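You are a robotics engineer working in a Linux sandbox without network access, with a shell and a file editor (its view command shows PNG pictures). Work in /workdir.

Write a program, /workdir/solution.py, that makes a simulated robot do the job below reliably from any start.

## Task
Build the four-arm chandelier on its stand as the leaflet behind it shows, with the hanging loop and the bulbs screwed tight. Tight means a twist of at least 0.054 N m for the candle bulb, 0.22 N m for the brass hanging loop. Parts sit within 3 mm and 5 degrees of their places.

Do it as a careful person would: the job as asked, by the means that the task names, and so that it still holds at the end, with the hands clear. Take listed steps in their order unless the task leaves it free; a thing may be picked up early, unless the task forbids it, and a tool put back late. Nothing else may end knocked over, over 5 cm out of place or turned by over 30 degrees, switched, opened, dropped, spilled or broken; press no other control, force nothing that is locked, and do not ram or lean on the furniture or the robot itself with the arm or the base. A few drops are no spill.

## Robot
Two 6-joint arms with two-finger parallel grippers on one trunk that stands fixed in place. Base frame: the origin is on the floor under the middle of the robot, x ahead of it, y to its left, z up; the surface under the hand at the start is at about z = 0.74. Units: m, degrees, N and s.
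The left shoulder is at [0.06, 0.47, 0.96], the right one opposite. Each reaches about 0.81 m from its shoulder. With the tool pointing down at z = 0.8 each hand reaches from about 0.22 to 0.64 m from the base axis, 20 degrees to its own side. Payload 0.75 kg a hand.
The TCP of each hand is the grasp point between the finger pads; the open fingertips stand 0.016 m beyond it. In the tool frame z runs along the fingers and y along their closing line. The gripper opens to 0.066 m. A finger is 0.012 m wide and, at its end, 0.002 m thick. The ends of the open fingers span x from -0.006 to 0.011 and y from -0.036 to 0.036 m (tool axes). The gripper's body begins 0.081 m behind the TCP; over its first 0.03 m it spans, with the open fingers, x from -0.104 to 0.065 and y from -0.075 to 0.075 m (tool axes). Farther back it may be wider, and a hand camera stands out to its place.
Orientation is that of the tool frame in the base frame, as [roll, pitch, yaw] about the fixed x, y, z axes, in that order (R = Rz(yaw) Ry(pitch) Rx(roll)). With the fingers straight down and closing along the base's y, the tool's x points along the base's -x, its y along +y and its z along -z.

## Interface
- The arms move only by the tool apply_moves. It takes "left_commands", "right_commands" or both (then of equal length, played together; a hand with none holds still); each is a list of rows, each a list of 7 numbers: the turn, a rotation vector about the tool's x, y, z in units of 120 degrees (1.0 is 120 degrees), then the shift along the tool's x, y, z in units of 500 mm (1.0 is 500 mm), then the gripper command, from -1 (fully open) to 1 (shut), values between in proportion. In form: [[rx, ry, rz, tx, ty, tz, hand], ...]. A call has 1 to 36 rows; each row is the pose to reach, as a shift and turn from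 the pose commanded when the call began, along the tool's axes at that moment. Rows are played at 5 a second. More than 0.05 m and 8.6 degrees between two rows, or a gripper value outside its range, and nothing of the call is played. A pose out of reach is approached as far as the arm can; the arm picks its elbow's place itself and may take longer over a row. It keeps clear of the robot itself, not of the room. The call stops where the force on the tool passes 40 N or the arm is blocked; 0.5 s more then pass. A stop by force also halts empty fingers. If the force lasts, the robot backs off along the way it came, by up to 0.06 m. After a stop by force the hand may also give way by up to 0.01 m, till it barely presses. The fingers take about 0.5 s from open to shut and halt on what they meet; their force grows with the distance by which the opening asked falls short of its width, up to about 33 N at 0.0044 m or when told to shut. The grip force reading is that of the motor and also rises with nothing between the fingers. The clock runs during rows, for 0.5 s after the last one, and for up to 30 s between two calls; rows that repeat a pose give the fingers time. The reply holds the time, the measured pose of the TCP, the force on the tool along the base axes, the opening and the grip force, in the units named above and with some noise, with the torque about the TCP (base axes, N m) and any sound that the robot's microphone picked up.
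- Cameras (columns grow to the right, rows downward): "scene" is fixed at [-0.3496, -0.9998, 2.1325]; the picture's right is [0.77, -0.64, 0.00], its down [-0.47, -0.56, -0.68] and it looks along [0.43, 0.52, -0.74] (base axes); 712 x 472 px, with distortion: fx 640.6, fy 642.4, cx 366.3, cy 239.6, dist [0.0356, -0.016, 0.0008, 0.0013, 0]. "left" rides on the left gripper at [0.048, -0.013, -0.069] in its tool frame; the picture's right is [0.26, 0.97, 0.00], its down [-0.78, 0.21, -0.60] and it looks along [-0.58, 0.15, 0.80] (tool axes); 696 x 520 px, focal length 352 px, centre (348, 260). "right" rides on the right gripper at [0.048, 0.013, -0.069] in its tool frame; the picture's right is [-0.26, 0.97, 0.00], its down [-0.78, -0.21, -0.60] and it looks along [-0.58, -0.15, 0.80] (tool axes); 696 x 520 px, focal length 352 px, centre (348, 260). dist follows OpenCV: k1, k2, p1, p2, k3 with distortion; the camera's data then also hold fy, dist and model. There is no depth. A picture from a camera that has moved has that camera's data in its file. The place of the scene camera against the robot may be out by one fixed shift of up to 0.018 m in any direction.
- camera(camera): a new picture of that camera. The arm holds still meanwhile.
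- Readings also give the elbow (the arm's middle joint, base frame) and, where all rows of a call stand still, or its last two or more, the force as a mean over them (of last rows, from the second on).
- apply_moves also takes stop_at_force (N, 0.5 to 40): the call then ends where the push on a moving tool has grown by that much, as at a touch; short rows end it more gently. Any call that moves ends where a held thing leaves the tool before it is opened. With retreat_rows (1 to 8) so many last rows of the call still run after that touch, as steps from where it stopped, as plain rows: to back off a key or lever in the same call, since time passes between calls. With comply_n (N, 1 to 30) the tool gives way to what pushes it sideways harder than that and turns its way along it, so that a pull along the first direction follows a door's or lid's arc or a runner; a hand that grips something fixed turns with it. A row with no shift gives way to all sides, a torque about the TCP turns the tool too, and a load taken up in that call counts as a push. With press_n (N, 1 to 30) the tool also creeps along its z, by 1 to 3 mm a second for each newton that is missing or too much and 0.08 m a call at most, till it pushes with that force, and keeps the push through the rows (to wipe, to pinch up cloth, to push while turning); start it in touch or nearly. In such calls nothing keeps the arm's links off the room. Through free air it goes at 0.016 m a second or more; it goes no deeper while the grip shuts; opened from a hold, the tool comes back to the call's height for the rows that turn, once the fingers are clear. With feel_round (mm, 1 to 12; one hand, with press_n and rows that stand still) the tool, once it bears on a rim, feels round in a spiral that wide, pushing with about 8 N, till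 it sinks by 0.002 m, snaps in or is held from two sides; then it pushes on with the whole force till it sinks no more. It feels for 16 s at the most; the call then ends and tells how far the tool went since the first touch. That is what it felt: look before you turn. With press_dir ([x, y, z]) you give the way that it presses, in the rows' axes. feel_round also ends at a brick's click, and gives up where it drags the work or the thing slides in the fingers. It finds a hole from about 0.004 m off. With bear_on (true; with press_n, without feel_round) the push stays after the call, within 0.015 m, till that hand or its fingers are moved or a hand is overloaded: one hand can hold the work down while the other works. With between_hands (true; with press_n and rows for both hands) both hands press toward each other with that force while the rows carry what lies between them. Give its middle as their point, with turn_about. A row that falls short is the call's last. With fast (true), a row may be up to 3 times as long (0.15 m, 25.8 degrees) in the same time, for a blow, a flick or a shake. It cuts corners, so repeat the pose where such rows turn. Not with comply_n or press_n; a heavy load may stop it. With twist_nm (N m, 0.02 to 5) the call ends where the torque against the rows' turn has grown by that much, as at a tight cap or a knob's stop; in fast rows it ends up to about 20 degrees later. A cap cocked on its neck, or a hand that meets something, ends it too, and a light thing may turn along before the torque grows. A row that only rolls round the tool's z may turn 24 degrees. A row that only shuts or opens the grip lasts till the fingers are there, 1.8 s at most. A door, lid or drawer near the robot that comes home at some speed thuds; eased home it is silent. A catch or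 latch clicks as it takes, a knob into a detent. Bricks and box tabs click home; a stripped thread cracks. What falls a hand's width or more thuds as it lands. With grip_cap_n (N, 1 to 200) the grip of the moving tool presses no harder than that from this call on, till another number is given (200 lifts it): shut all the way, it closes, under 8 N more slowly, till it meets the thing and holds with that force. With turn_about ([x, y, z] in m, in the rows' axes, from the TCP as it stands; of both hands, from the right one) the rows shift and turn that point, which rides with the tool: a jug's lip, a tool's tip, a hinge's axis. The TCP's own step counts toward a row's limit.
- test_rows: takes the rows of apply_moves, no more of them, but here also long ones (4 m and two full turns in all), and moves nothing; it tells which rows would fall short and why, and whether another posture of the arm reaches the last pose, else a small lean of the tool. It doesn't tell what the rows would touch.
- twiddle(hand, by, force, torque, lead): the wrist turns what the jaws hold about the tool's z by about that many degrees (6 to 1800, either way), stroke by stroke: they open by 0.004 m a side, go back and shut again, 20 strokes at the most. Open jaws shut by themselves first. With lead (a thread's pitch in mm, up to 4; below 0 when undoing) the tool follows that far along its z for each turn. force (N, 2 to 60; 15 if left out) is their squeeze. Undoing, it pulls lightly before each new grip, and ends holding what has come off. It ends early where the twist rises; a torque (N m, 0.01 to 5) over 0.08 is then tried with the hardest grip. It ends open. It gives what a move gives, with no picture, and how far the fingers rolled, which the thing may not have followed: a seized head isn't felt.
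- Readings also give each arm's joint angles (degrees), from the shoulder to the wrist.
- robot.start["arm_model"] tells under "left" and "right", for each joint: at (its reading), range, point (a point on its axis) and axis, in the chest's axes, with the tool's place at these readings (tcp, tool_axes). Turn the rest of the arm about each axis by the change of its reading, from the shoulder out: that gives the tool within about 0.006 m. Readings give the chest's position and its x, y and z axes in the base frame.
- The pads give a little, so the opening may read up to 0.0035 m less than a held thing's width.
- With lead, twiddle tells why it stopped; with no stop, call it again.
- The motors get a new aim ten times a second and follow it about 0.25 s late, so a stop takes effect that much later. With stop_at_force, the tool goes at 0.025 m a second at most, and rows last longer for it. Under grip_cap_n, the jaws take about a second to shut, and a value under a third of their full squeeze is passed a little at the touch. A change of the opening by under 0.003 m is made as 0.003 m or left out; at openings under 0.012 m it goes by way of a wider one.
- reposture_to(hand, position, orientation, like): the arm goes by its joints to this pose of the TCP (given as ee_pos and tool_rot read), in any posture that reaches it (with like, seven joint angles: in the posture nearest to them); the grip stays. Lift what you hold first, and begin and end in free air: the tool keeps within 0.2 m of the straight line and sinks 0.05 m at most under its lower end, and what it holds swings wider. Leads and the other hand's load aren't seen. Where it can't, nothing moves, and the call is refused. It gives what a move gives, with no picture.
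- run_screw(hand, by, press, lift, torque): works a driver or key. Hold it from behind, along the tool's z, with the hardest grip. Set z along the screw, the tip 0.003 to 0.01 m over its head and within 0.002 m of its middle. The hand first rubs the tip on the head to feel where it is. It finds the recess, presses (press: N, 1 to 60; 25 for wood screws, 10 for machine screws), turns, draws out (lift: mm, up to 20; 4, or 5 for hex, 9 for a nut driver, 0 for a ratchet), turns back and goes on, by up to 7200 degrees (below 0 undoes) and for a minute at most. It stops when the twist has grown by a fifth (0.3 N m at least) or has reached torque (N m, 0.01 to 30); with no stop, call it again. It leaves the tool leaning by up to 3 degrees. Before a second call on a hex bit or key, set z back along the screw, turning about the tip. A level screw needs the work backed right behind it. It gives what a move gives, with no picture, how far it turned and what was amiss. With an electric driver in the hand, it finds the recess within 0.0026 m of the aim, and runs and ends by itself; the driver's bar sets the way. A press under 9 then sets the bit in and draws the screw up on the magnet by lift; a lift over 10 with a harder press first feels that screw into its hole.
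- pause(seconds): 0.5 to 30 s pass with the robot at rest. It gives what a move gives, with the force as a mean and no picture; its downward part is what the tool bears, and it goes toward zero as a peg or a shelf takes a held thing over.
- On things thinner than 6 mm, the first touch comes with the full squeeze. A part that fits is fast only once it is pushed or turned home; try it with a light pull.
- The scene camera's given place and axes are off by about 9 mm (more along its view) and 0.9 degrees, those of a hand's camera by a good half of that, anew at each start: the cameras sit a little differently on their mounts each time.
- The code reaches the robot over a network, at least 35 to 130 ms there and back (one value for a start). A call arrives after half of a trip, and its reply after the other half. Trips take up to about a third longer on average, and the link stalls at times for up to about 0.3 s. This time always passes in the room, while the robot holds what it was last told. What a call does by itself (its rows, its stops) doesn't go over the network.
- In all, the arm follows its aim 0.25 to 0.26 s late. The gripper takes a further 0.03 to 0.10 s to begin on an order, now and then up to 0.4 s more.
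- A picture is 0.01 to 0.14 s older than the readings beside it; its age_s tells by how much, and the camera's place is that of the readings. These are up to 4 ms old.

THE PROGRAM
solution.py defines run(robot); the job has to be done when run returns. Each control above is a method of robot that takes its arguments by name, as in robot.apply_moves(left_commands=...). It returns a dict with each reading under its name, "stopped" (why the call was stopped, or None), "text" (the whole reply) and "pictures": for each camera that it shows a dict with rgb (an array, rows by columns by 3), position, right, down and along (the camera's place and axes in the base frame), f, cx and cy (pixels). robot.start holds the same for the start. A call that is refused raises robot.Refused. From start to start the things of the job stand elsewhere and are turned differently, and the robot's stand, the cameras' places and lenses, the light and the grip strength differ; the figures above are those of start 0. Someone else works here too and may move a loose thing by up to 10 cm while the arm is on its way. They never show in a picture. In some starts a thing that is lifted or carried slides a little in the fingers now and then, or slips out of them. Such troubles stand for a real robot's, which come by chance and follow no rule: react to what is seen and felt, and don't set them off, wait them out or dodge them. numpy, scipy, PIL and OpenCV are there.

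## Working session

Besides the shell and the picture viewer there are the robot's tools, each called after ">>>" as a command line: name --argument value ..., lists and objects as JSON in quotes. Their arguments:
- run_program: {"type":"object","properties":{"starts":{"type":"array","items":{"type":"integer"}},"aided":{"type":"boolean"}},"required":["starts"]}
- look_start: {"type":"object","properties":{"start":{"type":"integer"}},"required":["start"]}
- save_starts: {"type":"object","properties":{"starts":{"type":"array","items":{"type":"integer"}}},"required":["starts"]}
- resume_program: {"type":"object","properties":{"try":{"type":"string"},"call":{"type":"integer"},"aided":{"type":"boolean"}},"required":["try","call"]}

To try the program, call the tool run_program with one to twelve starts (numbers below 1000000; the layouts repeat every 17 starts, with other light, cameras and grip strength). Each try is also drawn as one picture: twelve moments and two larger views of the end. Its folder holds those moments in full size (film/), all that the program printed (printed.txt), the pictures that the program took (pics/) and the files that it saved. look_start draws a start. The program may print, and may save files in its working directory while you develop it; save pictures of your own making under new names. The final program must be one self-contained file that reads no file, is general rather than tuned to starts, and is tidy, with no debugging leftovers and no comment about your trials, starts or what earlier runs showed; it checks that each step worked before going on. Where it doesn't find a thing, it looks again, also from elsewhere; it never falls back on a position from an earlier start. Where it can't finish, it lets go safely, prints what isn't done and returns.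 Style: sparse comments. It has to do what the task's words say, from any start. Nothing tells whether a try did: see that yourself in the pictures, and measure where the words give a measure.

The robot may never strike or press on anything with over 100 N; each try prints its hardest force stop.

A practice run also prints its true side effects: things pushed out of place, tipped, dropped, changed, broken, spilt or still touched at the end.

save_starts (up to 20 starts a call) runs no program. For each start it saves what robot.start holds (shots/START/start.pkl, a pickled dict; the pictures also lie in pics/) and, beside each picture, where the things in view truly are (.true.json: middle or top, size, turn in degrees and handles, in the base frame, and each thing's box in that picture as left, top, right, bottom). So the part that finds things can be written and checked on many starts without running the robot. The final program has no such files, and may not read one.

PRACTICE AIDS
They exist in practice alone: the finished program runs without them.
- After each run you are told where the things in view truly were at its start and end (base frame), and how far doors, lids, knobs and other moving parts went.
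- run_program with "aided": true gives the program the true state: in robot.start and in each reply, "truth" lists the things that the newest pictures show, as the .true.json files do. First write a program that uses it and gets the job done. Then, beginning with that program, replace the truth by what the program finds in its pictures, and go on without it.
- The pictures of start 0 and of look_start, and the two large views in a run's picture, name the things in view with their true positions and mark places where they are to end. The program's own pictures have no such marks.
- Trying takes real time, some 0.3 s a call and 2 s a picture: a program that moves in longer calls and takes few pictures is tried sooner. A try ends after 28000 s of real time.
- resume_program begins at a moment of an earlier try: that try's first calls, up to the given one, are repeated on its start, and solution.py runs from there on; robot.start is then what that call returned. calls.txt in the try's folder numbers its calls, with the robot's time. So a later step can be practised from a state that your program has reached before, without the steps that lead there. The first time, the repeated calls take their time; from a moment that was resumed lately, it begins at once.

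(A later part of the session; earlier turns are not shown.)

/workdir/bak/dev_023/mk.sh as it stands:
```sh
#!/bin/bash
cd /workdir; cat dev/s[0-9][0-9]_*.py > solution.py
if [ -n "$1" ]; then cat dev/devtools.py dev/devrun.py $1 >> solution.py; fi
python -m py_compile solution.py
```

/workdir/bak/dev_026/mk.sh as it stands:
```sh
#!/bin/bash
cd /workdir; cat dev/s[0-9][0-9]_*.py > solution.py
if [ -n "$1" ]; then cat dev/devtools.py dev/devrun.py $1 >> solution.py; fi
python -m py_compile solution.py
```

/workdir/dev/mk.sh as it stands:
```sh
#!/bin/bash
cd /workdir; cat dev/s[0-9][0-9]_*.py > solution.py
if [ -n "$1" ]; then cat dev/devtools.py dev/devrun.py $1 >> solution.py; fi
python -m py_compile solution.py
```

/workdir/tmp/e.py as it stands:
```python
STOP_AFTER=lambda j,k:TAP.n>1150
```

View /workdir/tmp/m.jpg

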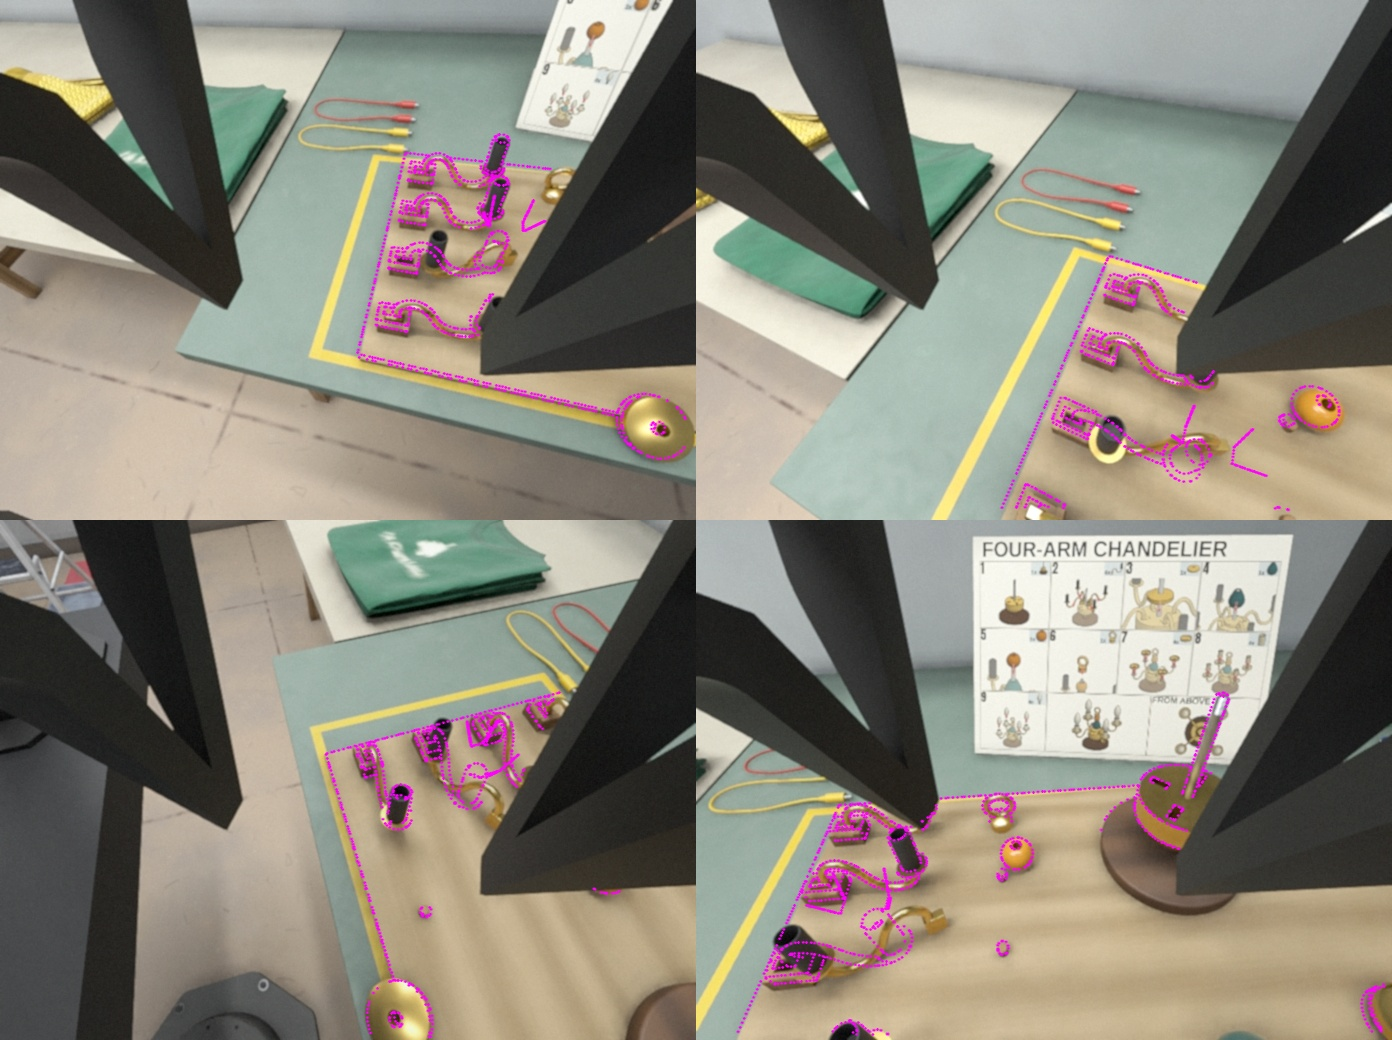

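```bash
cd /workdir; echo "" > tmp/e.py; dev/mk.sh tmp/e.py; rm -rf runs/02[0-4]_*/b_*.pkl
```

```text
(no output)
```

>>> run_program --starts '[103,105,107,109,110,111,117,118,114,104,116,106]' --aided true

```text
start 103: the program ran to its end; ended at 0 s after 0 calls; force stops 0; side effects: none; picture: runs/027_start103/film.png
truly, at the start (base frame, m): brass chandelier body middle [0.495, -0.105, 0.848], turned -90.0 degrees; curved brass arm middle [0.331, 0.207, 0.793], turned -90.0 degrees; brass drip pan middle [0.324, -0.135, 0.759], turned -108.0 degrees; ivory candle sleeve middle [0.364, -0.384, 0.772], turned 65.0 degrees; curved brass arm middle [0.406, 0.207, 0.793], turned -90.0 degrees; brass drip pan middle [0.378, -0.232, 0.759], turned -30.0 degrees; ivory candle sleeve middle [0.59, -0.376, 0.772], turned -71.0 degrees; curved brass arm middle [0.488, 0.191, 0.793], turned 83.0 degrees; brass drip pan middle [0.48, -0.29, 0.759], turned -90.0 degrees; ivory candle sleeve middle [0.48, -0.37, 0.772], turned -90.0 degrees; curved brass arm middle [0.554, 0.207, 0.793], turned -90.0 degrees; brass drip pan middle [0.558, -0.25, 0.759], turned 16.0 degrees; ivory candle sleeve middle [0.423, -0.517, 0.76], turned -96.0 degrees; brass clamping plate middle [0.33, 0.08, 0.758], turned -90.0 degrees; teal baluster middle [0.303, -0.012, 0.778], turned -64.0 degrees; amber bead middle [0.48, 0.08, 0.767], turned -90.0 degrees
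truly, at the end (base frame, m): brass chandelier body middle [0.495, -0.105, 0.848], turned -90.0 degrees; curved brass arm middle [0.331, 0.207, 0.793], turned -90.0 degrees; brass drip pan middle [0.324, -0.135, 0.759], turned -108.0 degrees; ivory candle sleeve middle [0.364, -0.384, 0.772], turned 65.0 degrees; curved brass arm middle [0.406, 0.207, 0.793], turned -90.0 degrees; brass drip pan middle [0.378, -0.232, 0.759], turned -30.0 degrees; ivory candle sleeve middle [0.59, -0.376, 0.772], turned -71.0 degrees; curved brass arm middle [0.488, 0.191, 0.793], turned 83.0 degrees; brass drip pan middle [0.48, -0.29, 0.759], turned -90.0 degrees; ivory candle sleeve middle [0.48, -0.37, 0.772], turned -90.0 degrees; curved brass arm middle [0.554, 0.207, 0.793], turned -90.0 degrees; brass drip pan middle [0.558, -0.25, 0.759], turned 16.0 degrees; ivory candle sleeve middle [0.423, -0.517, 0.76], turned -96.0 degrees; brass clamping plate middle [0.33, 0.08, 0.758], turned -90.0 degrees; teal baluster middle [0.303, -0.012, 0.778], turned -64.0 degrees; amber bead middle [0.48, 0.08, 0.767], turned -90.0 degrees
Traceback (most recent call last):
  File "solution.py", line 2489, in run
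    if not getattr(job,'prepared',0): job.prepare()
                                      ~~~~~~~~~~~^^
  File "solution.py", line 2346, in prepare
    self.survey()
    ~~~~~~~~~~~^^
  File "solution.py", line 1710, in survey
    views[hand].append(self.view_from(hand, T))
                       ~~~~~~~~~~~~~~^^^^^^^^^
  File "solution.py", line 1688, in view_from
    self.travel(hand, T)
    ~~~~~~~~~~~^^^^^^^^^
  File "solution.py", line 1630, in travel
    self.park(hand.partner)
    ~~~~~~~~~^^^^^^^^^^^^^^
  File "solution.py", line 1646, in park
    self.travel(hand, self.home[hand])
    ~~~~~~~~~~~^^^^^^^^^^^^^^^^^^^^^^^
  File "solution.py", line 1632, in travel
    hand.anchor()
    ~~~~~~~~~~~^^
  File "solution.py", line 1263, in anchor
    self.take(self.robot.reposture_to(hand=self.side, position=floats(T[:3, 3]), orientation=floats(angles),
              ~~~~~~~~~~~~~~~~~~~~~~~^^^^^^^^^^^^^^^^^^^^^^^^^^^^^^^^^^^^^^^^^^^^^^^^^^^^^^^^^^^^^^^^^^^^^^^
  File "solution.py", line 2418, in call
    try: r=f(**kw)
           ^
UnboundLocalError: cannot access local variable 'f' where it is not associated with a value

start 105: the program ran to its end; ended at 0 s after 0 calls; force stops 0; side effects: none; picture: runs/027_start105/film.png
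truly, at the start (base frame, m): brass chandelier body middle [0.495, -0.055, 0.848], turned -90.0 degrees; curved brass arm middle [0.331, 0.257, 0.793], turned -90.0 degrees; brass drip pan middle [0.32, 0.028, 0.759], turned -25.0 degrees; ivory candle sleeve middle [0.356, -0.327, 0.772], turned -151.0 degrees; curved brass arm middle [0.406, 0.257, 0.793], turned -90.0 degrees; brass drip pan middle [0.461, -0.475, 0.747], turned -136.0 degrees; ivory candle sleeve middle [0.463, -0.298, 0.772], turned 97.0 degrees; curved brass arm middle [0.481, 0.257, 0.793], turned -90.0 degrees; brass drip pan middle [0.441, -0.185, 0.759], turned 50.0 degrees; ivory candle sleeve middle [0.304, -0.32, 0.772], turned -130.0 degrees; curved brass arm middle [0.552, 0.259, 0.793], turned -66.0 degrees; brass drip pan middle [0.581, -0.221, 0.759], turned 44.0 degrees; ivory candle sleeve middle [0.665, -0.386, 0.754], turned -130.0 degrees; brass clamping plate middle [0.33, 0.13, 0.758], turned -90.0 degrees; teal baluster middle [0.352, -0.139, 0.778], turned 147.0 degrees; amber bead middle [0.49, 0.076, 0.767], turned -48.0 degrees
truly, at the end (base frame, m): brass chandelier body middle [0.495, -0.055, 0.848], turned -90.0 degrees; curved brass arm middle [0.331, 0.257, 0.793], turned -90.0 degrees; brass drip pan middle [0.32, 0.028, 0.759], turned -25.0 degrees; ivory candle sleeve middle [0.356, -0.327, 0.772], turned -151.0 degrees; curved brass arm middle [0.406, 0.257, 0.793], turned -90.0 degrees; brass drip pan middle [0.461, -0.475, 0.747], turned -136.0 degrees; ivory candle sleeve middle [0.463, -0.298, 0.772], turned 97.0 degrees; curved brass arm middle [0.481, 0.257, 0.793], turned -90.0 degrees; brass drip pan middle [0.441, -0.185, 0.759], turned 50.0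 degrees; ivory candle sleeve middle [0.304, -0.32, 0.772], turned -130.0 degrees; curved brass arm middle [0.552, 0.259, 0.793], turned -66.0 degrees; brass drip pan middle [0.581, -0.221, 0.759], turned 44.0 degrees; ivory candle sleeve middle [0.665, -0.386, 0.754], turned -130.0 degrees; brass clamping plate middle [0.33, 0.13, 0.758], turned -90.0 degrees; teal baluster middle [0.352, -0.139, 0.778], turned 147.0 degrees; amber bead middle [0.49, 0.076, 0.767], turned -48.0 degrees
Traceback (most recent call last):
  File "solution.py", line 2489, in run
    if not getattr(job,'prepared',0): job.prepare()
                                      ~~~~~~~~~~~^^
  File "solution.py", line 2346, in prepare
    self.survey()
    ~~~~~~~~~~~^^
  File "solution.py", line 1710, in survey
    views[hand].append(self.view_from(hand, T))
                       ~~~~~~~~~~~~~~^^^^^^^^^
  File "solution.py", line 1688, in view_from
    self.travel(hand, T)
    ~~~~~~~~~~~^^^^^^^^^
  File "solution.py", line 1630, in travel
    self.park(hand.partner)
    ~~~~~~~~~^^^^^^^^^^^^^^
  File "solution.py", line 1646, in park
    self.travel(hand, self.home[hand])
    ~~~~~~~~~~~^^^^^^^^^^^^^^^^^^^^^^^
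  File "solution.py", line 1632, in travel
    hand.anchor()
    ~~~~~~~~~~~^^
  File "solution.py", line 1263, in anchor
    self.take(self.robot.reposture_to(hand=self.side, position=floats(T[:3, 3]), orientation=floats(angles),
              ~~~~~~~~~~~~~~~~~~~~~~~^^^^^^^^^^^^^^^^^^^^^^^^^^^^^^^^^^^^^^^^^^^^^^^^^^^^^^^^^^^^^^^^^^^^^^^
  File "solution.py", line 2418, in call
    try: r=f(**kw)
           ^
UnboundLocalError: cannot access local variable 'f' where it is not associated with a value

start 107: the program ran to its end; ended at 0 s after 0 calls; force stops 0; side effects: none; picture: runs/027_start107/film.png
truly, at the start (base frame, m): brass chandelier body middle [0.488, -0.07, 0.848], turned 161.0 degrees; curved brass arm middle [0.318, 0.249, 0.793], turned 113.0 degrees; brass drip pan middle [0.287, -0.476, 0.747], turned 152.0 degrees; ivory candle sleeve middle [0.342, -0.299, 0.772], turned -142.0 degrees; curved brass arm middle [0.406, 0.257, 0.793], turned -90.0 degrees; brass drip pan middle [0.405, -0.24, 0.759], turned -90.0 degrees; ivory candle sleeve middle [0.405, -0.32, 0.772], turned -90.0 degrees; curved brass arm middle [0.481, 0.257, 0.793], turned -90.0 degrees; brass drip pan middle [0.48, -0.24, 0.759], turned -90.0 degrees; ivory candle sleeve middle [0.506, -0.46, 0.76], turned 47.0 degrees; curved brass arm middle [0.554, 0.257, 0.793], turned -90.0 degrees; brass drip pan middle [0.576, -0.238, 0.759], turned 50.0 degrees; ivory candle sleeve middle [0.637, -0.337, 0.753], turned 90.0 degrees; brass clamping plate middle [0.347, -0.051, 0.758], turned 169.0 degrees; teal baluster middle [0.332, -0.13, 0.778], turned -88.0 degrees; amber bead middle [0.346, 0.058, 0.767], turned -103.0 degrees
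truly, at the end (base frame, m): brass chandelier body middle [0.488, -0.07, 0.848], turned 161.0 degrees; curved brass arm middle [0.318, 0.249, 0.793], turned 113.0 degrees; brass drip pan middle [0.287, -0.476, 0.747], turned 152.0 degrees; ivory candle sleeve middle [0.342, -0.299, 0.772], turned -142.0 degrees; curved brass arm middle [0.406, 0.257, 0.793], turned -90.0 degrees; brass drip pan middle [0.405, -0.24, 0.759], turned -90.0 degrees; ivory candle sleeve middle [0.405, -0.32, 0.772], turned -90.0 degrees; curved brass arm middle [0.481, 0.257, 0.793], turned -90.0 degrees; brass drip pan middle [0.48, -0.24, 0.759], turned -90.0 degrees; ivory candle sleeve middle [0.506, -0.46, 0.76], turned 47.0 degrees; curved brass arm middle [0.554, 0.257, 0.793], turned -90.0 degrees; brass drip pan middle [0.576, -0.238, 0.759], turned 50.0 degrees; ivory candle sleeve middle [0.637, -0.337, 0.753], turned 90.0 degrees; brass clamping plate middle [0.347, -0.051, 0.758], turned 169.0 degrees; teal baluster middle [0.332, -0.13, 0.778], turned -88.0 degrees; amber bead middle [0.346, 0.058, 0.767], turned -103.0 degrees
Traceback (most recent call last):
  File "solution.py", line 2489, in run
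    if not getattr(job,'prepared',0): job.prepare()
                                      ~~~~~~~~~~~^^
  File "solution.py", line 2346, in prepare
    self.survey()
    ~~~~~~~~~~~^^
  File "solution.py", line 1710, in survey
    views[hand].append(self.view_from(hand, T))
                       ~~~~~~~~~~~~~~^^^^^^^^^
  File "solution.py", line 1688, in view_from
    self.travel(hand, T)
    ~~~~~~~~~~~^^^^^^^^^
  File "solution.py", line 1630, in travel
    self.park(hand.partner)
    ~~~~~~~~~^^^^^^^^^^^^^^
  File "solution.py", line 1646, in park
    self.travel(hand, self.home[hand])
    ~~~~~~~~~~~^^^^^^^^^^^^^^^^^^^^^^^
  File "solution.py", line 1632, in travel
    hand.anchor()
    ~~~~~~~~~~~^^
  File "solution.py", line 1263, in anchor
    self.take(self.robot.reposture_to(hand=self.side, position=floats(T[:3, 3]), orientation=floats(angles),
              ~~~~~~~~~~~~~~~~~~~~~~~^^^^^^^^^^^^^^^^^^^^^^^^^^^^^^^^^^^^^^^^^^^^^^^^^^^^^^^^^^^^^^^^^^^^^^^
  File "solution.py", line 2418, in call
    try: r=f(**kw)
           ^
UnboundLocalError: cannot access local variable 'f' where it is not associated with a value

start 109: the program ran to its end; ended at 0 s after 0 calls; force stops 0; side effects: none; picture: runs/027_start109/film.png
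truly, at the start (base frame, m): brass chandelier body middle [0.495, -0.055, 0.848], turned -90.0 degrees; curved brass arm middle [0.293, 0.232, 0.789], turned 62.0 degrees; brass drip pan middle [0.323, -0.215, 0.759], turned -84.0 degrees; ivory candle sleeve middle [0.634, -0.342, 0.753], turned -91.0 degrees; curved brass arm middle [0.421, 0.258, 0.793], turned -109.0 degrees; brass drip pan middle [0.442, -0.239, 0.759], turned -36.0 degrees; ivory candle sleeve middle [0.547, -0.47, 0.753], turned 0.0 degrees; curved brass arm middle [0.481, 0.257, 0.793], turned -90.0 degrees; brass drip pan middle [0.362, -0.049, 0.759], turned 120.0 degrees; ivory candle sleeve middle [0.44, -0.476, 0.753], turned -179.0 degrees; curved brass arm middle [0.554, 0.257, 0.793], turned -90.0 degrees; brass drip pan middle [0.573, -0.174, 0.759], turned -96.0 degrees; ivory candle sleeve middle [0.48, -0.32, 0.772], turned 39.0 degrees; brass clamping plate middle [0.278, 0.042, 0.755], turned 172.0 degrees; teal baluster middle [0.377, 0.135, 0.778], turned -88.0 degrees; amber bead middle [0.289, -0.108, 0.767], turned 63.0 degrees
truly, at the end (base frame, m): brass chandelier body middle [0.495, -0.055, 0.848], turned -90.0 degrees; curved brass arm middle [0.293, 0.232, 0.789], turned 62.0 degrees; brass drip pan middle [0.323, -0.215, 0.759], turned -84.0 degrees; ivory candle sleeve middle [0.634, -0.342, 0.753], turned -91.0 degrees; curved brass arm middle [0.421, 0.258, 0.793], turned -109.0 degrees; brass drip pan middle [0.442, -0.239, 0.759], turned -36.0 degrees; ivory candle sleeve middle [0.547, -0.47, 0.753], turned 0.0 degrees; curved brass arm middle [0.481, 0.257, 0.793], turned -90.0 degrees; brass drip pan middle [0.362, -0.049, 0.759], turned 120.0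 degrees; ivory candle sleeve middle [0.44, -0.476, 0.753], turned -179.0 degrees; curved brass arm middle [0.554, 0.257, 0.793], turned -90.0 degrees; brass drip pan middle [0.573, -0.174, 0.759], turned -96.0 degrees; ivory candle sleeve middle [0.48, -0.32, 0.772], turned 39.0 degrees; brass clamping plate middle [0.278, 0.042, 0.755], turned 172.0 degrees; teal baluster middle [0.377, 0.135, 0.778], turned -88.0 degrees; amber bead middle [0.289, -0.108, 0.767], turned 63.0 degrees
Traceback (most recent call last):
  File "solution.py", line 2489, in run
    if not getattr(job,'prepared',0): job.prepare()
                                      ~~~~~~~~~~~^^
  File "solution.py", line 2346, in prepare
    self.survey()
    ~~~~~~~~~~~^^
  File "solution.py", line 1710, in survey
    views[hand].append(self.view_from(hand, T))
                       ~~~~~~~~~~~~~~^^^^^^^^^
  File "solution.py", line 1688, in view_from
    self.travel(hand, T)
    ~~~~~~~~~~~^^^^^^^^^
  File "solution.py", line 1630, in travel
    self.park(hand.partner)
    ~~~~~~~~~^^^^^^^^^^^^^^
  File "solution.py", line 1646, in park
    self.travel(hand, self.home[hand])
    ~~~~~~~~~~~^^^^^^^^^^^^^^^^^^^^^^^
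  File "solution.py", line 1632, in travel
    hand.anchor()
    ~~~~~~~~~~~^^
  File "solution.py", line 1263, in anchor
    self.take(self.robot.reposture_to(hand=self.side, position=floats(T[:3, 3]), orientation=floats(angles),
              ~~~~~~~~~~~~~~~~~~~~~~~^^^^^^^^^^^^^^^^^^^^^^^^^^^^^^^^^^^^^^^^^^^^^^^^^^^^^^^^^^^^^^^^^^^^^^^
  File "solution.py", line 2418, in call
    try: r=f(**kw)
           ^
UnboundLocalError: cannot access local variable 'f' where it is not associated with a value

start 110: the program ran to its end; ended at 0 s after 0 calls; force stops 0; side effects: none; picture: runs/027_start110/film.png
truly, at the start (base frame, m): brass chandelier body middle [0.535, -0.054, 0.848], turned -90.0 degrees; curved brass arm middle [0.349, 0.276, 0.793], turned -96.0 degrees; brass drip pan middle [0.408, -0.124, 0.759], turned -131.0 degrees; ivory candle sleeve middle [0.538, -0.338, 0.772], turned 127.0 degrees; curved brass arm middle [0.446, 0.258, 0.793], turned -90.0 degrees; brass drip pan middle [0.326, -0.104, 0.759], turned 87.0 degrees; ivory candle sleeve middle [0.352, -0.484, 0.753], turned 179.0 degrees; curved brass arm middle [0.521, 0.258, 0.793], turned -90.0 degrees; brass drip pan middle [0.475, -0.483, 0.747], turned 13.0 degrees; ivory candle sleeve middle [0.483, -0.319, 0.772], turned -21.0 degrees; curved brass arm middle [0.595, 0.258, 0.793], turned -90.0 degrees; brass drip pan middle [0.612, -0.221, 0.759], turned 18.0 degrees; ivory candle sleeve middle [0.428, -0.297, 0.772], turned -1.0 degrees; brass clamping plate middle [0.354, 0.08, 0.758], turned -15.0 degrees; teal baluster middle [0.369, -0.029, 0.778], turned -111.0 degrees; amber bead middle [0.533, 0.09, 0.767], turned 137.0 degrees
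truly, at the end (base frame, m): brass chandelier body middle [0.535, -0.054, 0.848], turned -90.0 degrees; curved brass arm middle [0.349, 0.276, 0.793], turned -96.0 degrees; brass drip pan middle [0.408, -0.124, 0.759], turned -131.0 degrees; ivory candle sleeve middle [0.538, -0.338, 0.772], turned 127.0 degrees; curved brass arm middle [0.446, 0.258, 0.793], turned -90.0 degrees; brass drip pan middle [0.326, -0.104, 0.759], turned 87.0 degrees; ivory candle sleeve middle [0.352, -0.484, 0.753], turned 179.0 degrees; curved brass arm middle [0.521, 0.258, 0.793], turned -90.0 degrees; brass drip pan middle [0.475, -0.483, 0.747], turned 13.0 degrees; ivory candle sleeve middle [0.483, -0.319, 0.772], turned -21.0 degrees; curved brass arm middle [0.595, 0.258, 0.793], turned -90.0 degrees; brass drip pan middle [0.612, -0.221, 0.759], turned 18.0 degrees; ivory candle sleeve middle [0.428, -0.297, 0.772], turned -1.0 degrees; brass clamping plate middle [0.354, 0.08, 0.758], turned -15.0 degrees; teal baluster middle [0.369, -0.029, 0.778], turned -111.0 degrees; amber bead middle [0.533, 0.09, 0.767], turned 137.0 degrees
Traceback (most recent call last):
  File "solution.py", line 2489, in run
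    if not getattr(job,'prepared',0): job.prepare()
                                      ~~~~~~~~~~~^^
  File "solution.py", line 2346, in prepare
    self.survey()
    ~~~~~~~~~~~^^
  File "solution.py", line 1710, in survey
    views[hand].append(self.view_from(hand, T))
                       ~~~~~~~~~~~~~~^^^^^^^^^
  File "solution.py", line 1688, in view_from
    self.travel(hand, T)
    ~~~~~~~~~~~^^^^^^^^^
  File "solution.py", line 1630, in travel
    self.park(hand.partner)
    ~~~~~~~~~^^^^^^^^^^^^^^
  File "solution.py", line 1646, in park
    self.travel(hand, self.home[hand])
    ~~~~~~~~~~~^^^^^^^^^^^^^^^^^^^^^^^
  File "solution.py", line 1632, in travel
    hand.anchor()
    ~~~~~~~~~~~^^
  File "solution.py", line 1263, in anchor
    self.take(self.robot.reposture_to(hand=self.side, position=floats(T[:3, 3]), orientation=floats(angles),
              ~~~~~~~~~~~~~~~~~~~~~~~^^^^^^^^^^^^^^^^^^^^^^^^^^^^^^^^^^^^^^^^^^^^^^^^^^^^^^^^^^^^^^^^^^^^^^^
  File "solution.py", line 2418, in call
    try: r=f(**kw)
           ^
UnboundLocalError: cannot access local variable 'f' where it is not associated with a value

start 111: the program ran to its end; ended at 0 s after 0 calls; force stops 0; side effects: none; picture: runs/027_start111/film.png
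truly, at the start (base frame, m): brass chandelier body middle [0.594, -0.048, 0.848], turned -89.0 degrees; curved brass arm middle [0.427, 0.263, 0.793], turned -89.0 degrees; brass drip pan middle [0.417, -0.171, 0.759], turned 146.0 degrees; ivory candle sleeve middle [0.634, -0.333, 0.772], turned 36.0 degrees; curved brass arm middle [0.51, 0.241, 0.793], turned 115.0 degrees; brass drip pan middle [0.439, -0.255, 0.759], turned 74.0 degrees; ivory candle sleeve middle [0.439, -0.454, 0.76], turned 86.0 degrees; curved brass arm middle [0.577, 0.264, 0.793], turned -89.0 degrees; brass drip pan middle [0.581, -0.233, 0.759], turned -89.0 degrees; ivory candle sleeve middle [0.648, -0.451, 0.76], turned -174.0 degrees; curved brass arm middle [0.65, 0.265, 0.793], turned -89.0 degrees; brass drip pan middle [0.672, -0.179, 0.759], turned -98.0 degrees; ivory candle sleeve middle [0.544, -0.478, 0.753], turned -177.0 degrees; brass clamping plate middle [0.376, 0.066, 0.756], turned 99.0 degrees; teal baluster middle [0.4, -0.029, 0.778], turned 22.0 degrees; amber bead middle [0.596, 0.12, 0.767], turned -176.0 degrees
truly, at the end (base frame, m): brass chandelier body middle [0.594, -0.048, 0.848], turned -89.0 degrees; curved brass arm middle [0.427, 0.263, 0.793], turned -89.0 degrees; brass drip pan middle [0.417, -0.171, 0.759], turned 146.0 degrees; ivory candle sleeve middle [0.634, -0.333, 0.772], turned 36.0 degrees; curved brass arm middle [0.51, 0.241, 0.793], turned 115.0 degrees; brass drip pan middle [0.439, -0.255, 0.759], turned 74.0 degrees; ivory candle sleeve middle [0.439, -0.454, 0.76], turned 86.0 degrees; curved brass arm middle [0.577, 0.264, 0.793], turned -89.0 degrees; brass drip pan middle [0.581, -0.233, 0.759], turned -89.0 degrees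; ivory candle sleeve middle [0.648, -0.451, 0.76], turned -174.0 degrees; curved brass arm middle [0.65, 0.265, 0.793], turned -89.0 degrees; brass drip pan middle [0.672, -0.179, 0.759], turned -98.0 degrees; ivory candle sleeve middle [0.544, -0.478, 0.753], turned -177.0 degrees; brass clamping plate middle [0.376, 0.066, 0.756], turned 99.0 degrees; teal baluster middle [0.4, -0.029, 0.778], turned 22.0 degrees; amber bead middle [0.596, 0.12, 0.767], turned -176.0 degrees
Traceback (most recent call last):
  File "solution.py", line 2489, in run
    if not getattr(job,'prepared',0): job.prepare()
                                      ~~~~~~~~~~~^^
  File "solution.py", line 2346, in prepare
    self.survey()
    ~~~~~~~~~~~^^
  File "solution.py", line 1710, in survey
    views[hand].append(self.view_from(hand, T))
                       ~~~~~~~~~~~~~~^^^^^^^^^
  File "solution.py", line 1688, in view_from
    self.travel(hand, T)
    ~~~~~~~~~~~^^^^^^^^^
  File "solution.py", line 1630, in travel
    self.park(hand.partner)
    ~~~~~~~~~^^^^^^^^^^^^^^
  File "solution.py", line 1646, in park
    self.travel(hand, self.home[hand])
    ~~~~~~~~~~~^^^^^^^^^^^^^^^^^^^^^^^
  File "solution.py", line 1632, in travel
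    hand.anchor()
    ~~~~~~~~~~~^^
  File "solution.py", line 1263, in anchor
    self.take(self.robot.reposture_to(hand=self.side, position=floats(T[:3, 3]), orientation=floats(angles),
              ~~~~~~~~~~~~~~~~~~~~~~~^^^^^^^^^^^^^^^^^^^^^^^^^^^^^^^^^^^^^^^^^^^^^^^^^^^^^^^^^^^^^^^^^^^^^^^
  File "solution.py", line 2418, in call
    try: r=f(**kw)
           ^
UnboundLocalError: cannot access local variable 'f' where it is not associated with a value

start 117: the program ran to its end; ended at 0 s after 0 calls; force stops 0; side effects: none; picture: runs/027_start117/film.png
truly, at the start (base frame, m): brass chandelier body middle [0.499, -0.022, 0.848], turned 2.0 degrees; curved brass arm middle [0.301, 0.24, 0.789], turned 48.0 degrees; brass drip pan middle [0.336, -0.124, 0.759], turned 29.0 degrees; ivory candle sleeve middle [0.507, -0.466, 0.76], turned 83.0 degrees; curved brass arm middle [0.406, 0.257, 0.793], turned -90.0 degrees; brass drip pan middle [0.405, -0.24, 0.759], turned -90.0 degrees; ivory candle sleeve middle [0.412, -0.437, 0.772], turned -170.0 degrees; curved brass arm middle [0.481, 0.257, 0.793], turned -90.0 degrees; brass drip pan middle [0.48, -0.24, 0.759], turned -90.0 degrees; ivory candle sleeve middle [0.287, -0.312, 0.772], turned 22.0 degrees; curved brass arm middle [0.554, 0.257, 0.793], turned -90.0 degrees; brass drip pan middle [0.563, -0.188, 0.759], turned -56.0 degrees; ivory candle sleeve middle [0.563, -0.437, 0.772], turned -159.0 degrees; brass clamping plate middle [0.339, 0.089, 0.758], turned -54.0 degrees; teal baluster middle [0.317, -0.043, 0.778], turned 109.0 degrees; amber bead middle [0.48, 0.13, 0.767], turned -90.0 degrees
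truly, at the end (base frame, m): brass chandelier body middle [0.499, -0.022, 0.848], turned 2.0 degrees; curved brass arm middle [0.301, 0.24, 0.789], turned 48.0 degrees; brass drip pan middle [0.336, -0.124, 0.759], turned 29.0 degrees; ivory candle sleeve middle [0.507, -0.466, 0.76], turned 83.0 degrees; curved brass arm middle [0.406, 0.257, 0.793], turned -90.0 degrees; brass drip pan middle [0.405, -0.24, 0.759], turned -90.0 degrees; ivory candle sleeve middle [0.412, -0.437, 0.772], turned -170.0 degrees; curved brass arm middle [0.481, 0.257, 0.793], turned -90.0 degrees; brass drip pan middle [0.48, -0.24, 0.759], turned -90.0 degrees; ivory candle sleeve middle [0.287, -0.312, 0.772], turned 22.0 degrees; curved brass arm middle [0.554, 0.257, 0.793], turned -90.0 degrees; brass drip pan middle [0.563, -0.188, 0.759], turned -56.0 degrees; ivory candle sleeve middle [0.563, -0.437, 0.772], turned -159.0 degrees; brass clamping plate middle [0.339, 0.089, 0.758], turned -54.0 degrees; teal baluster middle [0.317, -0.043, 0.778], turned 109.0 degrees; amber bead middle [0.48, 0.13, 0.767], turned -90.0 degrees
Traceback (most recent call last):
  File "solution.py", line 2489, in run
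    if not getattr(job,'prepared',0): job.prepare()
                                      ~~~~~~~~~~~^^
  File "solution.py", line 2346, in prepare
    self.survey()
    ~~~~~~~~~~~^^
  File "solution.py", line 1710, in survey
    views[hand].append(self.view_from(hand, T))
                       ~~~~~~~~~~~~~~^^^^^^^^^
  File "solution.py", line 1688, in view_from
    self.travel(hand, T)
    ~~~~~~~~~~~^^^^^^^^^
  File "solution.py", line 1630, in travel
    self.park(hand.partner)
    ~~~~~~~~~^^^^^^^^^^^^^^
  File "solution.py", line 1646, in park
    self.travel(hand, self.home[hand])
    ~~~~~~~~~~~^^^^^^^^^^^^^^^^^^^^^^^
  File "solution.py", line 1632, in travel
    hand.anchor()
    ~~~~~~~~~~~^^
  File "solution.py", line 1263, in anchor
    self.take(self.robot.reposture_to(hand=self.side, position=floats(T[:3, 3]), orientation=floats(angles),
              ~~~~~~~~~~~~~~~~~~~~~~~^^^^^^^^^^^^^^^^^^^^^^^^^^^^^^^^^^^^^^^^^^^^^^^^^^^^^^^^^^^^^^^^^^^^^^^
  File "solution.py", line 2418, in call
    try: r=f(**kw)
           ^
UnboundLocalError: cannot access local variable 'f' where it is not associated with a value

start 118: the program ran to its end; ended at 0 s after 0 calls; force stops 0; side effects: none; picture: runs/027_start118/film.png
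truly, at the start (base frame, m): brass chandelier body middle [0.342, -0.101, 0.848], turned 129.0 degrees; curved brass arm middle [0.307, 0.224, 0.793], turned 90.0 degrees; brass drip pan middle [0.324, -0.25, 0.759], turned -91.0 degrees; ivory candle sleeve middle [0.323, -0.33, 0.772], turned -91.0 degrees; curved brass arm middle [0.407, 0.246, 0.793], turned -91.0 degrees; brass drip pan middle [0.399, -0.251, 0.759], turned -91.0 degrees; ivory candle sleeve middle [0.446, -0.455, 0.772], turned 153.0 degrees; curved brass arm middle [0.482, 0.244, 0.793], turned -91.0 degrees; brass drip pan middle [0.474, -0.252, 0.759], turned -91.0 degrees; ivory candle sleeve middle [0.465, -0.307, 0.772], turned -175.0 degrees; curved brass arm middle [0.555, 0.243, 0.793], turned -91.0 degrees; brass drip pan middle [0.582, -0.034, 0.759], turned 154.0 degrees; ivory candle sleeve middle [0.597, -0.334, 0.772], turned -10.0 degrees; brass clamping plate middle [0.292, 0.125, 0.758], turned -7.0 degrees; teal baluster middle [0.361, 0.07, 0.778], turned 1.0 degrees; amber bead middle [0.499, 0.08, 0.767], turned -83.0 degrees
truly, at the end (base frame, m): brass chandelier body middle [0.342, -0.101, 0.848], turned 129.0 degrees; curved brass arm middle [0.307, 0.224, 0.793], turned 90.0 degrees; brass drip pan middle [0.324, -0.25, 0.759], turned -91.0 degrees; ivory candle sleeve middle [0.323, -0.33, 0.772], turned -91.0 degrees; curved brass arm middle [0.407, 0.246, 0.793], turned -91.0 degrees; brass drip pan middle [0.399, -0.251, 0.759], turned -91.0 degrees; ivory candle sleeve middle [0.446, -0.455, 0.772], turned 153.0 degrees; curved brass arm middle [0.482, 0.244, 0.793], turned -91.0 degrees; brass drip pan middle [0.474, -0.252, 0.759], turned -91.0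 degrees; ivory candle sleeve middle [0.465, -0.307, 0.772], turned -175.0 degrees; curved brass arm middle [0.555, 0.243, 0.793], turned -91.0 degrees; brass drip pan middle [0.582, -0.034, 0.759], turned 154.0 degrees; ivory candle sleeve middle [0.597, -0.334, 0.772], turned -10.0 degrees; brass clamping plate middle [0.292, 0.125, 0.758], turned -7.0 degrees; teal baluster middle [0.361, 0.07, 0.778], turned 1.0 degrees; amber bead middle [0.499, 0.08, 0.767], turned -83.0 degrees
Traceback (most recent call last):
  File "solution.py", line 2489, in run
    if not getattr(job,'prepared',0): job.prepare()
                                      ~~~~~~~~~~~^^
  File "solution.py", line 2346, in prepare
    self.survey()
    ~~~~~~~~~~~^^
  File "solution.py", line 1710, in survey
    views[hand].append(self.view_from(hand, T))
                       ~~~~~~~~~~~~~~^^^^^^^^^
  File "solution.py", line 1688, in view_from
    self.travel(hand, T)
    ~~~~~~~~~~~^^^^^^^^^
  File "solution.py", line 1630, in travel
    self.park(hand.partner)
    ~~~~~~~~~^^^^^^^^^^^^^^
  File "solution.py", line 1646, in park
    self.travel(hand, self.home[hand])
    ~~~~~~~~~~~^^^^^^^^^^^^^^^^^^^^^^^
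  File "solution.py", line 1632, in travel
    hand.anchor()
    ~~~~~~~~~~~^^
  File "solution.py", line 1263, in anchor
    self.take(self.robot.reposture_to(hand=self.side, position=floats(T[:3, 3]), orientation=floats(angles),
              ~~~~~~~~~~~~~~~~~~~~~~~^^^^^^^^^^^^^^^^^^^^^^^^^^^^^^^^^^^^^^^^^^^^^^^^^^^^^^^^^^^^^^^^^^^^^^^
  File "solution.py", line 2418, in call
    try: r=f(**kw)
           ^
UnboundLocalError: cannot access local variable 'f' where it is not associated with a value

start 114: the program ran to its end; ended at 0 s after 0 calls; force stops 0; side effects: none; picture: runs/027_start114/film.png
truly, at the start (base frame, m): brass chandelier body middle [0.491, -0.073, 0.848], turned 156.0 degrees; curved brass arm middle [0.325, 0.26, 0.793], turned -90.0 degrees; brass drip pan middle [0.313, -0.261, 0.759], turned -177.0 degrees; ivory candle sleeve middle [0.418, -0.484, 0.754], turned -6.0 degrees; curved brass arm middle [0.4, 0.259, 0.793], turned -90.0 degrees; brass drip pan middle [0.349, 0.045, 0.759], turned 0.0 degrees; ivory candle sleeve middle [0.328, -0.456, 0.76], turned 73.0 degrees; curved brass arm middle [0.475, 0.259, 0.793], turned -90.0 degrees; brass drip pan middle [0.296, -0.147, 0.759], turned -78.0 degrees; ivory candle sleeve middle [0.373, -0.296, 0.772], turned -76.0 degrees; curved brass arm middle [0.549, 0.259, 0.793], turned -90.0 degrees; brass drip pan middle [0.576, -0.246, 0.759], turned 165.0 degrees; ivory candle sleeve middle [0.503, -0.467, 0.753], turned -180.0 degrees; brass clamping plate middle [0.324, 0.133, 0.758], turned -90.0 degrees; teal baluster middle [0.399, 0.133, 0.778], turned -90.0 degrees; amber bead middle [0.289, -0.023, 0.767], turned 164.0 degrees
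truly, at the end (base frame, m): brass chandelier body middle [0.491, -0.073, 0.848], turned 156.0 degrees; curved brass arm middle [0.325, 0.26, 0.793], turned -90.0 degrees; brass drip pan middle [0.313, -0.261, 0.759], turned -177.0 degrees; ivory candle sleeve middle [0.418, -0.484, 0.754], turned -6.0 degrees; curved brass arm middle [0.4, 0.259, 0.793], turned -90.0 degrees; brass drip pan middle [0.349, 0.045, 0.759], turned 0.0 degrees; ivory candle sleeve middle [0.328, -0.456, 0.76], turned 73.0 degrees; curved brass arm middle [0.475, 0.259, 0.793], turned -90.0 degrees; brass drip pan middle [0.296, -0.147, 0.759], turned -78.0 degrees; ivory candle sleeve middle [0.373, -0.296, 0.772], turned -76.0 degrees; curved brass arm middle [0.549, 0.259, 0.793], turned -90.0 degrees; brass drip pan middle [0.576, -0.246, 0.759], turned 165.0 degrees; ivory candle sleeve middle [0.503, -0.467, 0.753], turned -180.0 degrees; brass clamping plate middle [0.324, 0.133, 0.758], turned -90.0 degrees; teal baluster middle [0.399, 0.133, 0.778], turned -90.0 degrees; amber bead middle [0.289, -0.023, 0.767], turned 164.0 degrees
Traceback (most recent call last):
  File "solution.py", line 2489, in run
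    if not getattr(job,'prepared',0): job.prepare()
                                      ~~~~~~~~~~~^^
  File "solution.py", line 2346, in prepare
    self.survey()
    ~~~~~~~~~~~^^
  File "solution.py", line 1710, in survey
    views[hand].append(self.view_from(hand, T))
                       ~~~~~~~~~~~~~~^^^^^^^^^
  File "solution.py", line 1688, in view_from
    self.travel(hand, T)
    ~~~~~~~~~~~^^^^^^^^^
  File "solution.py", line 1630, in travel
    self.park(hand.partner)
    ~~~~~~~~~^^^^^^^^^^^^^^
  File "solution.py", line 1646, in park
    self.travel(hand, self.home[hand])
    ~~~~~~~~~~~^^^^^^^^^^^^^^^^^^^^^^^
  File "solution.py", line 1632, in travel
    hand.anchor()
    ~~~~~~~~~~~^^
  File "solution.py", line 1263, in anchor
    self.take(self.robot.reposture_to(hand=self.side, position=floats(T[:3, 3]), orientation=floats(angles),
              ~~~~~~~~~~~~~~~~~~~~~~~^^^^^^^^^^^^^^^^^^^^^^^^^^^^^^^^^^^^^^^^^^^^^^^^^^^^^^^^^^^^^^^^^^^^^^^
  File "solution.py", line 2418, in call
    try: r=f(**kw)
           ^
UnboundLocalError: cannot access local variable 'f' where it is not associated with a value

start 104: the program ran to its end; ended at 0 s after 0 calls; force stops 0; side effects: none; picture: runs/027_start104/film.png
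truly, at the start (base frame, m): brass chandelier body middle [0.586, -0.065, 0.848], turned -142.0 degrees; curved brass arm middle [0.431, 0.257, 0.793], turned -90.0 degrees; brass drip pan middle [0.391, -0.165, 0.759], turned -151.0 degrees; ivory candle sleeve middle [0.632, -0.342, 0.772], turned 95.0 degrees; curved brass arm middle [0.506, 0.257, 0.793], turned -90.0 degrees; brass drip pan middle [0.394, -0.474, 0.747], turned -56.0 degrees; ivory candle sleeve middle [0.684, -0.476, 0.753], turned -175.0 degrees; curved brass arm middle [0.581, 0.257, 0.793], turned -90.0 degrees; brass drip pan middle [0.58, -0.24, 0.759], turned -90.0 degrees; ivory candle sleeve middle [0.684, -0.321, 0.772], turned -59.0 degrees; curved brass arm middle [0.654, 0.257, 0.793], turned -90.0 degrees; brass drip pan middle [0.677, -0.254, 0.759], turned 2.0 degrees; ivory candle sleeve middle [0.597, -0.476, 0.753], turned 0.0 degrees; brass clamping plate middle [0.407, 0.105, 0.758], turned 112.0 degrees; teal baluster middle [0.505, 0.13, 0.778], turned -90.0 degrees; amber bead middle [0.594, 0.107, 0.767], turned -68.0 degrees
truly, at the end (base frame, m): brass chandelier body middle [0.586, -0.065, 0.848], turned -142.0 degrees; curved brass arm middle [0.431, 0.257, 0.793], turned -90.0 degrees; brass drip pan middle [0.391, -0.165, 0.759], turned -151.0 degrees; ivory candle sleeve middle [0.632, -0.342, 0.772], turned 95.0 degrees; curved brass arm middle [0.506, 0.257, 0.793], turned -90.0 degrees; brass drip pan middle [0.394, -0.474, 0.747], turned -56.0 degrees; ivory candle sleeve middle [0.684, -0.476, 0.753], turned -175.0 degrees; curved brass arm middle [0.581, 0.257, 0.793], turned -90.0 degrees; brass drip pan middle [0.58, -0.24, 0.759], turned -90.0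 degrees; ivory candle sleeve middle [0.684, -0.321, 0.772], turned -59.0 degrees; curved brass arm middle [0.654, 0.257, 0.793], turned -90.0 degrees; brass drip pan middle [0.677, -0.254, 0.759], turned 2.0 degrees; ivory candle sleeve middle [0.597, -0.476, 0.753], turned 0.0 degrees; brass clamping plate middle [0.407, 0.105, 0.758], turned 112.0 degrees; teal baluster middle [0.505, 0.13, 0.778], turned -90.0 degrees; amber bead middle [0.594, 0.107, 0.767], turned -68.0 degrees
Traceback (most recent call last):
  File "solution.py", line 2489, in run
    if not getattr(job,'prepared',0): job.prepare()
                                      ~~~~~~~~~~~^^
  File "solution.py", line 2346, in prepare
    self.survey()
    ~~~~~~~~~~~^^
  File "solution.py", line 1710, in survey
    views[hand].append(self.view_from(hand, T))
                       ~~~~~~~~~~~~~~^^^^^^^^^
  File "solution.py", line 1688, in view_from
    self.travel(hand, T)
    ~~~~~~~~~~~^^^^^^^^^
  File "solution.py", line 1630, in travel
    self.park(hand.partner)
    ~~~~~~~~~^^^^^^^^^^^^^^
  File "solution.py", line 1646, in park
    self.travel(hand, self.home[hand])
    ~~~~~~~~~~~^^^^^^^^^^^^^^^^^^^^^^^
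  File "solution.py", line 1632, in travel
    hand.anchor()
    ~~~~~~~~~~~^^
  File "solution.py", line 1263, in anchor
    self.take(self.robot.reposture_to(hand=self.side, position=floats(T[:3, 3]), orientation=floats(angles),
              ~~~~~~~~~~~~~~~~~~~~~~~^^^^^^^^^^^^^^^^^^^^^^^^^^^^^^^^^^^^^^^^^^^^^^^^^^^^^^^^^^^^^^^^^^^^^^^
  File "solution.py", line 2418, in call
    try: r=f(**kw)
           ^
UnboundLocalError: cannot access local variable 'f' where it is not associated with a value

start 116: the program ran to its end; ended at 0 s after 0 calls; force stops 0; side effects: none; picture: runs/027_start116/film.png
truly, at the start (base frame, m): brass chandelier body middle [0.495, -0.055, 0.848], turned -90.0 degrees; curved brass arm middle [0.331, 0.257, 0.793], turned -90.0 degrees; brass drip pan middle [0.286, -0.128, 0.759], turned 54.0 degrees; ivory candle sleeve middle [0.637, -0.372, 0.753], turned 88.0 degrees; curved brass arm middle [0.406, 0.257, 0.793], turned -90.0 degrees; brass drip pan middle [0.494, -0.489, 0.747], turned 92.0 degrees; ivory candle sleeve middle [0.404, -0.464, 0.76], turned 62.0 degrees; curved brass arm middle [0.481, 0.257, 0.793], turned -90.0 degrees; brass drip pan middle [0.385, -0.179, 0.759], turned -170.0 degrees; ivory candle sleeve middle [0.304, -0.496, 0.753], turned -176.0 degrees; curved brass arm middle [0.554, 0.257, 0.793], turned -90.0 degrees; brass drip pan middle [0.601, -0.193, 0.759], turned 8.0 degrees; ivory candle sleeve middle [0.288, -0.292, 0.772], turned 150.0 degrees; brass clamping plate middle [0.279, 0.084, 0.756], turned -171.0 degrees; teal baluster middle [0.366, 0.078, 0.778], turned -129.0 degrees; amber bead middle [0.496, 0.064, 0.767], turned -33.0 degrees
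truly, at the end (base frame, m): brass chandelier body middle [0.495, -0.055, 0.848], turned -90.0 degrees; curved brass arm middle [0.331, 0.257, 0.793], turned -90.0 degrees; brass drip pan middle [0.286, -0.128, 0.759], turned 54.0 degrees; ivory candle sleeve middle [0.637, -0.372, 0.753], turned 88.0 degrees; curved brass arm middle [0.406, 0.257, 0.793], turned -90.0 degrees; brass drip pan middle [0.494, -0.489, 0.747], turned 92.0 degrees; ivory candle sleeve middle [0.404, -0.464, 0.76], turned 62.0 degrees; curved brass arm middle [0.481, 0.257, 0.793], turned -90.0 degrees; brass drip pan middle [0.385, -0.179, 0.759], turned -170.0 degrees; ivory candle sleeve middle [0.304, -0.496, 0.753], turned -176.0 degrees; curved brass arm middle [0.554, 0.257, 0.793], turned -90.0 degrees; brass drip pan middle [0.601, -0.193, 0.759], turned 8.0 degrees; ivory candle sleeve middle [0.288, -0.292, 0.772], turned 150.0 degrees; brass clamping plate middle [0.279, 0.084, 0.756], turned -171.0 degrees; teal baluster middle [0.366, 0.078, 0.778], turned -129.0 degrees; amber bead middle [0.496, 0.064, 0.767], turned -33.0 degrees
Traceback (most recent call last):
  File "solution.py", line 2489, in run
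    if not getattr(job,'prepared',0): job.prepare()
                                      ~~~~~~~~~~~^^
  File "solution.py", line 2346, in prepare
    self.survey()
    ~~~~~~~~~~~^^
  File "solution.py", line 1710, in survey
    views[hand].append(self.view_from(hand, T))
                       ~~~~~~~~~~~~~~^^^^^^^^^
  File "solution.py", line 1688, in view_from
    self.travel(hand, T)
    ~~~~~~~~~~~^^^^^^^^^
  File "solution.py", line 1630, in travel
    self.park(hand.partner)
    ~~~~~~~~~^^^^^^^^^^^^^^
  File "solution.py", line 1646, in park
    self.travel(hand, self.home[hand])
    ~~~~~~~~~~~^^^^^^^^^^^^^^^^^^^^^^^
  File "solution.py", line 1632, in travel
    hand.anchor()
    ~~~~~~~~~~~^^
  File "solution.py", line 1263, in anchor
    self.take(self.robot.reposture_to(hand=self.side, position=floats(T[:3, 3]), orientation=floats(angles),
              ~~~~~~~~~~~~~~~~~~~~~~~^^^^^^^^^^^^^^^^^^^^^^^^^^^^^^^^^^^^^^^^^^^^^^^^^^^^^^^^^^^^^^^^^^^^^^^
  File "solution.py", line 2418, in call
    try: r=f(**kw)
           ^
UnboundLocalError: cannot access local variable 'f' where it is not associated with a value

start 106: the program ran to its end; ended at 0 s after 0 calls; force stops 0; side effects: none; picture: runs/027_start106/film.png
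truly, at the start (base frame, m): brass chandelier body middle [0.495, -0.055, 0.848], turned -90.0 degrees; curved brass arm middle [0.331, 0.257, 0.793], turned -90.0 degrees; brass drip pan middle [0.303, -0.236, 0.759], turned -149.0 degrees; ivory candle sleeve middle [0.291, -0.475, 0.753], turned 167.0 degrees; curved brass arm middle [0.406, 0.257, 0.793], turned -90.0 degrees; brass drip pan middle [0.317, 0.005, 0.759], turned -33.0 degrees; ivory candle sleeve middle [0.593, -0.322, 0.772], turned -100.0 degrees; curved brass arm middle [0.481, 0.257, 0.793], turned -90.0 degrees; brass drip pan middle [0.277, -0.145, 0.756], turned 59.0 degrees; ivory candle sleeve middle [0.456, -0.313, 0.772], turned -107.0 degrees; curved brass arm middle [0.554, 0.257, 0.793], turned -90.0 degrees; brass drip pan middle [0.594, -0.243, 0.759], turned 51.0 degrees; ivory candle sleeve middle [0.506, -0.462, 0.76], turned -15.0 degrees; brass clamping plate middle [0.288, 0.089, 0.758], turned -105.0 degrees; teal baluster middle [0.48, 0.13, 0.778], turned 147.0 degrees; amber bead middle [0.343, -0.071, 0.767], turned -111.0 degrees
truly, at the end (base frame, m): brass chandelier body middle [0.495, -0.055, 0.848], turned -90.0 degrees; curved brass arm middle [0.331, 0.257, 0.793], turned -90.0 degrees; brass drip pan middle [0.303, -0.236, 0.759], turned -149.0 degrees; ivory candle sleeve middle [0.291, -0.475, 0.753], turned 167.0 degrees; curved brass arm middle [0.406, 0.257, 0.793], turned -90.0 degrees; brass drip pan middle [0.317, 0.005, 0.759], turned -33.0 degrees; ivory candle sleeve middle [0.593, -0.322, 0.772], turned -100.0 degrees; curved brass arm middle [0.481, 0.257, 0.793], turned -90.0 degrees; brass drip pan middle [0.277, -0.145, 0.756], turned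 59.0 degrees; ivory candle sleeve middle [0.456, -0.313, 0.772], turned -107.0 degrees; curved brass arm middle [0.554, 0.257, 0.793], turned -90.0 degrees; brass drip pan middle [0.594, -0.243, 0.759], turned 51.0 degrees; ivory candle sleeve middle [0.506, -0.462, 0.76], turned -15.0 degrees; brass clamping plate middle [0.288, 0.089, 0.758], turned -105.0 degrees; teal baluster middle [0.48, 0.13, 0.778], turned 147.0 degrees; amber bead middle [0.343, -0.071, 0.767], turned -111.0 degrees
Traceback (most recent call last):
  File "solution.py", line 2489, in run
    if not getattr(job,'prepared',0): job.prepare()
                                      ~~~~~~~~~~~^^
  File "solution.py", line 2346, in prepare
    self.survey()
    ~~~~~~~~~~~^^
  File "solution.py", line 1710, in survey
    views[hand].append(self.view_from(hand, T))
                       ~~~~~~~~~~~~~~^^^^^^^^^
  File "solution.py", line 1688, in view_from
    self.travel(hand, T)
    ~~~~~~~~~~~^^^^^^^^^
  File "solution.py", line 1630, in travel
    self.park(hand.partner)
    ~~~~~~~~~^^^^^^^^^^^^^^
  File "solution.py", line 1646, in park
    self.travel(hand, self.home[hand])
    ~~~~~~~~~~~^^^^^^^^^^^^^^^^^^^^^^^
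  File "solution.py", line 1632, in travel
    hand.anchor()
    ~~~~~~~~~~~^^
  File "solution.py", line 1263, in anchor
    self.take(self.robot.reposture_to(hand=self.side, position=floats(T[:3, 3]), orientation=floats(angles),
              ~~~~~~~~~~~~~~~~~~~~~~~^^^^^^^^^^^^^^^^^^^^^^^^^^^^^^^^^^^^^^^^^^^^^^^^^^^^^^^^^^^^^^^^^^^^^^^
  File "solution.py", line 2418, in call
    try: r=f(**kw)
           ^
UnboundLocalError: cannot access local variable 'f' where it is not associated with a value
```

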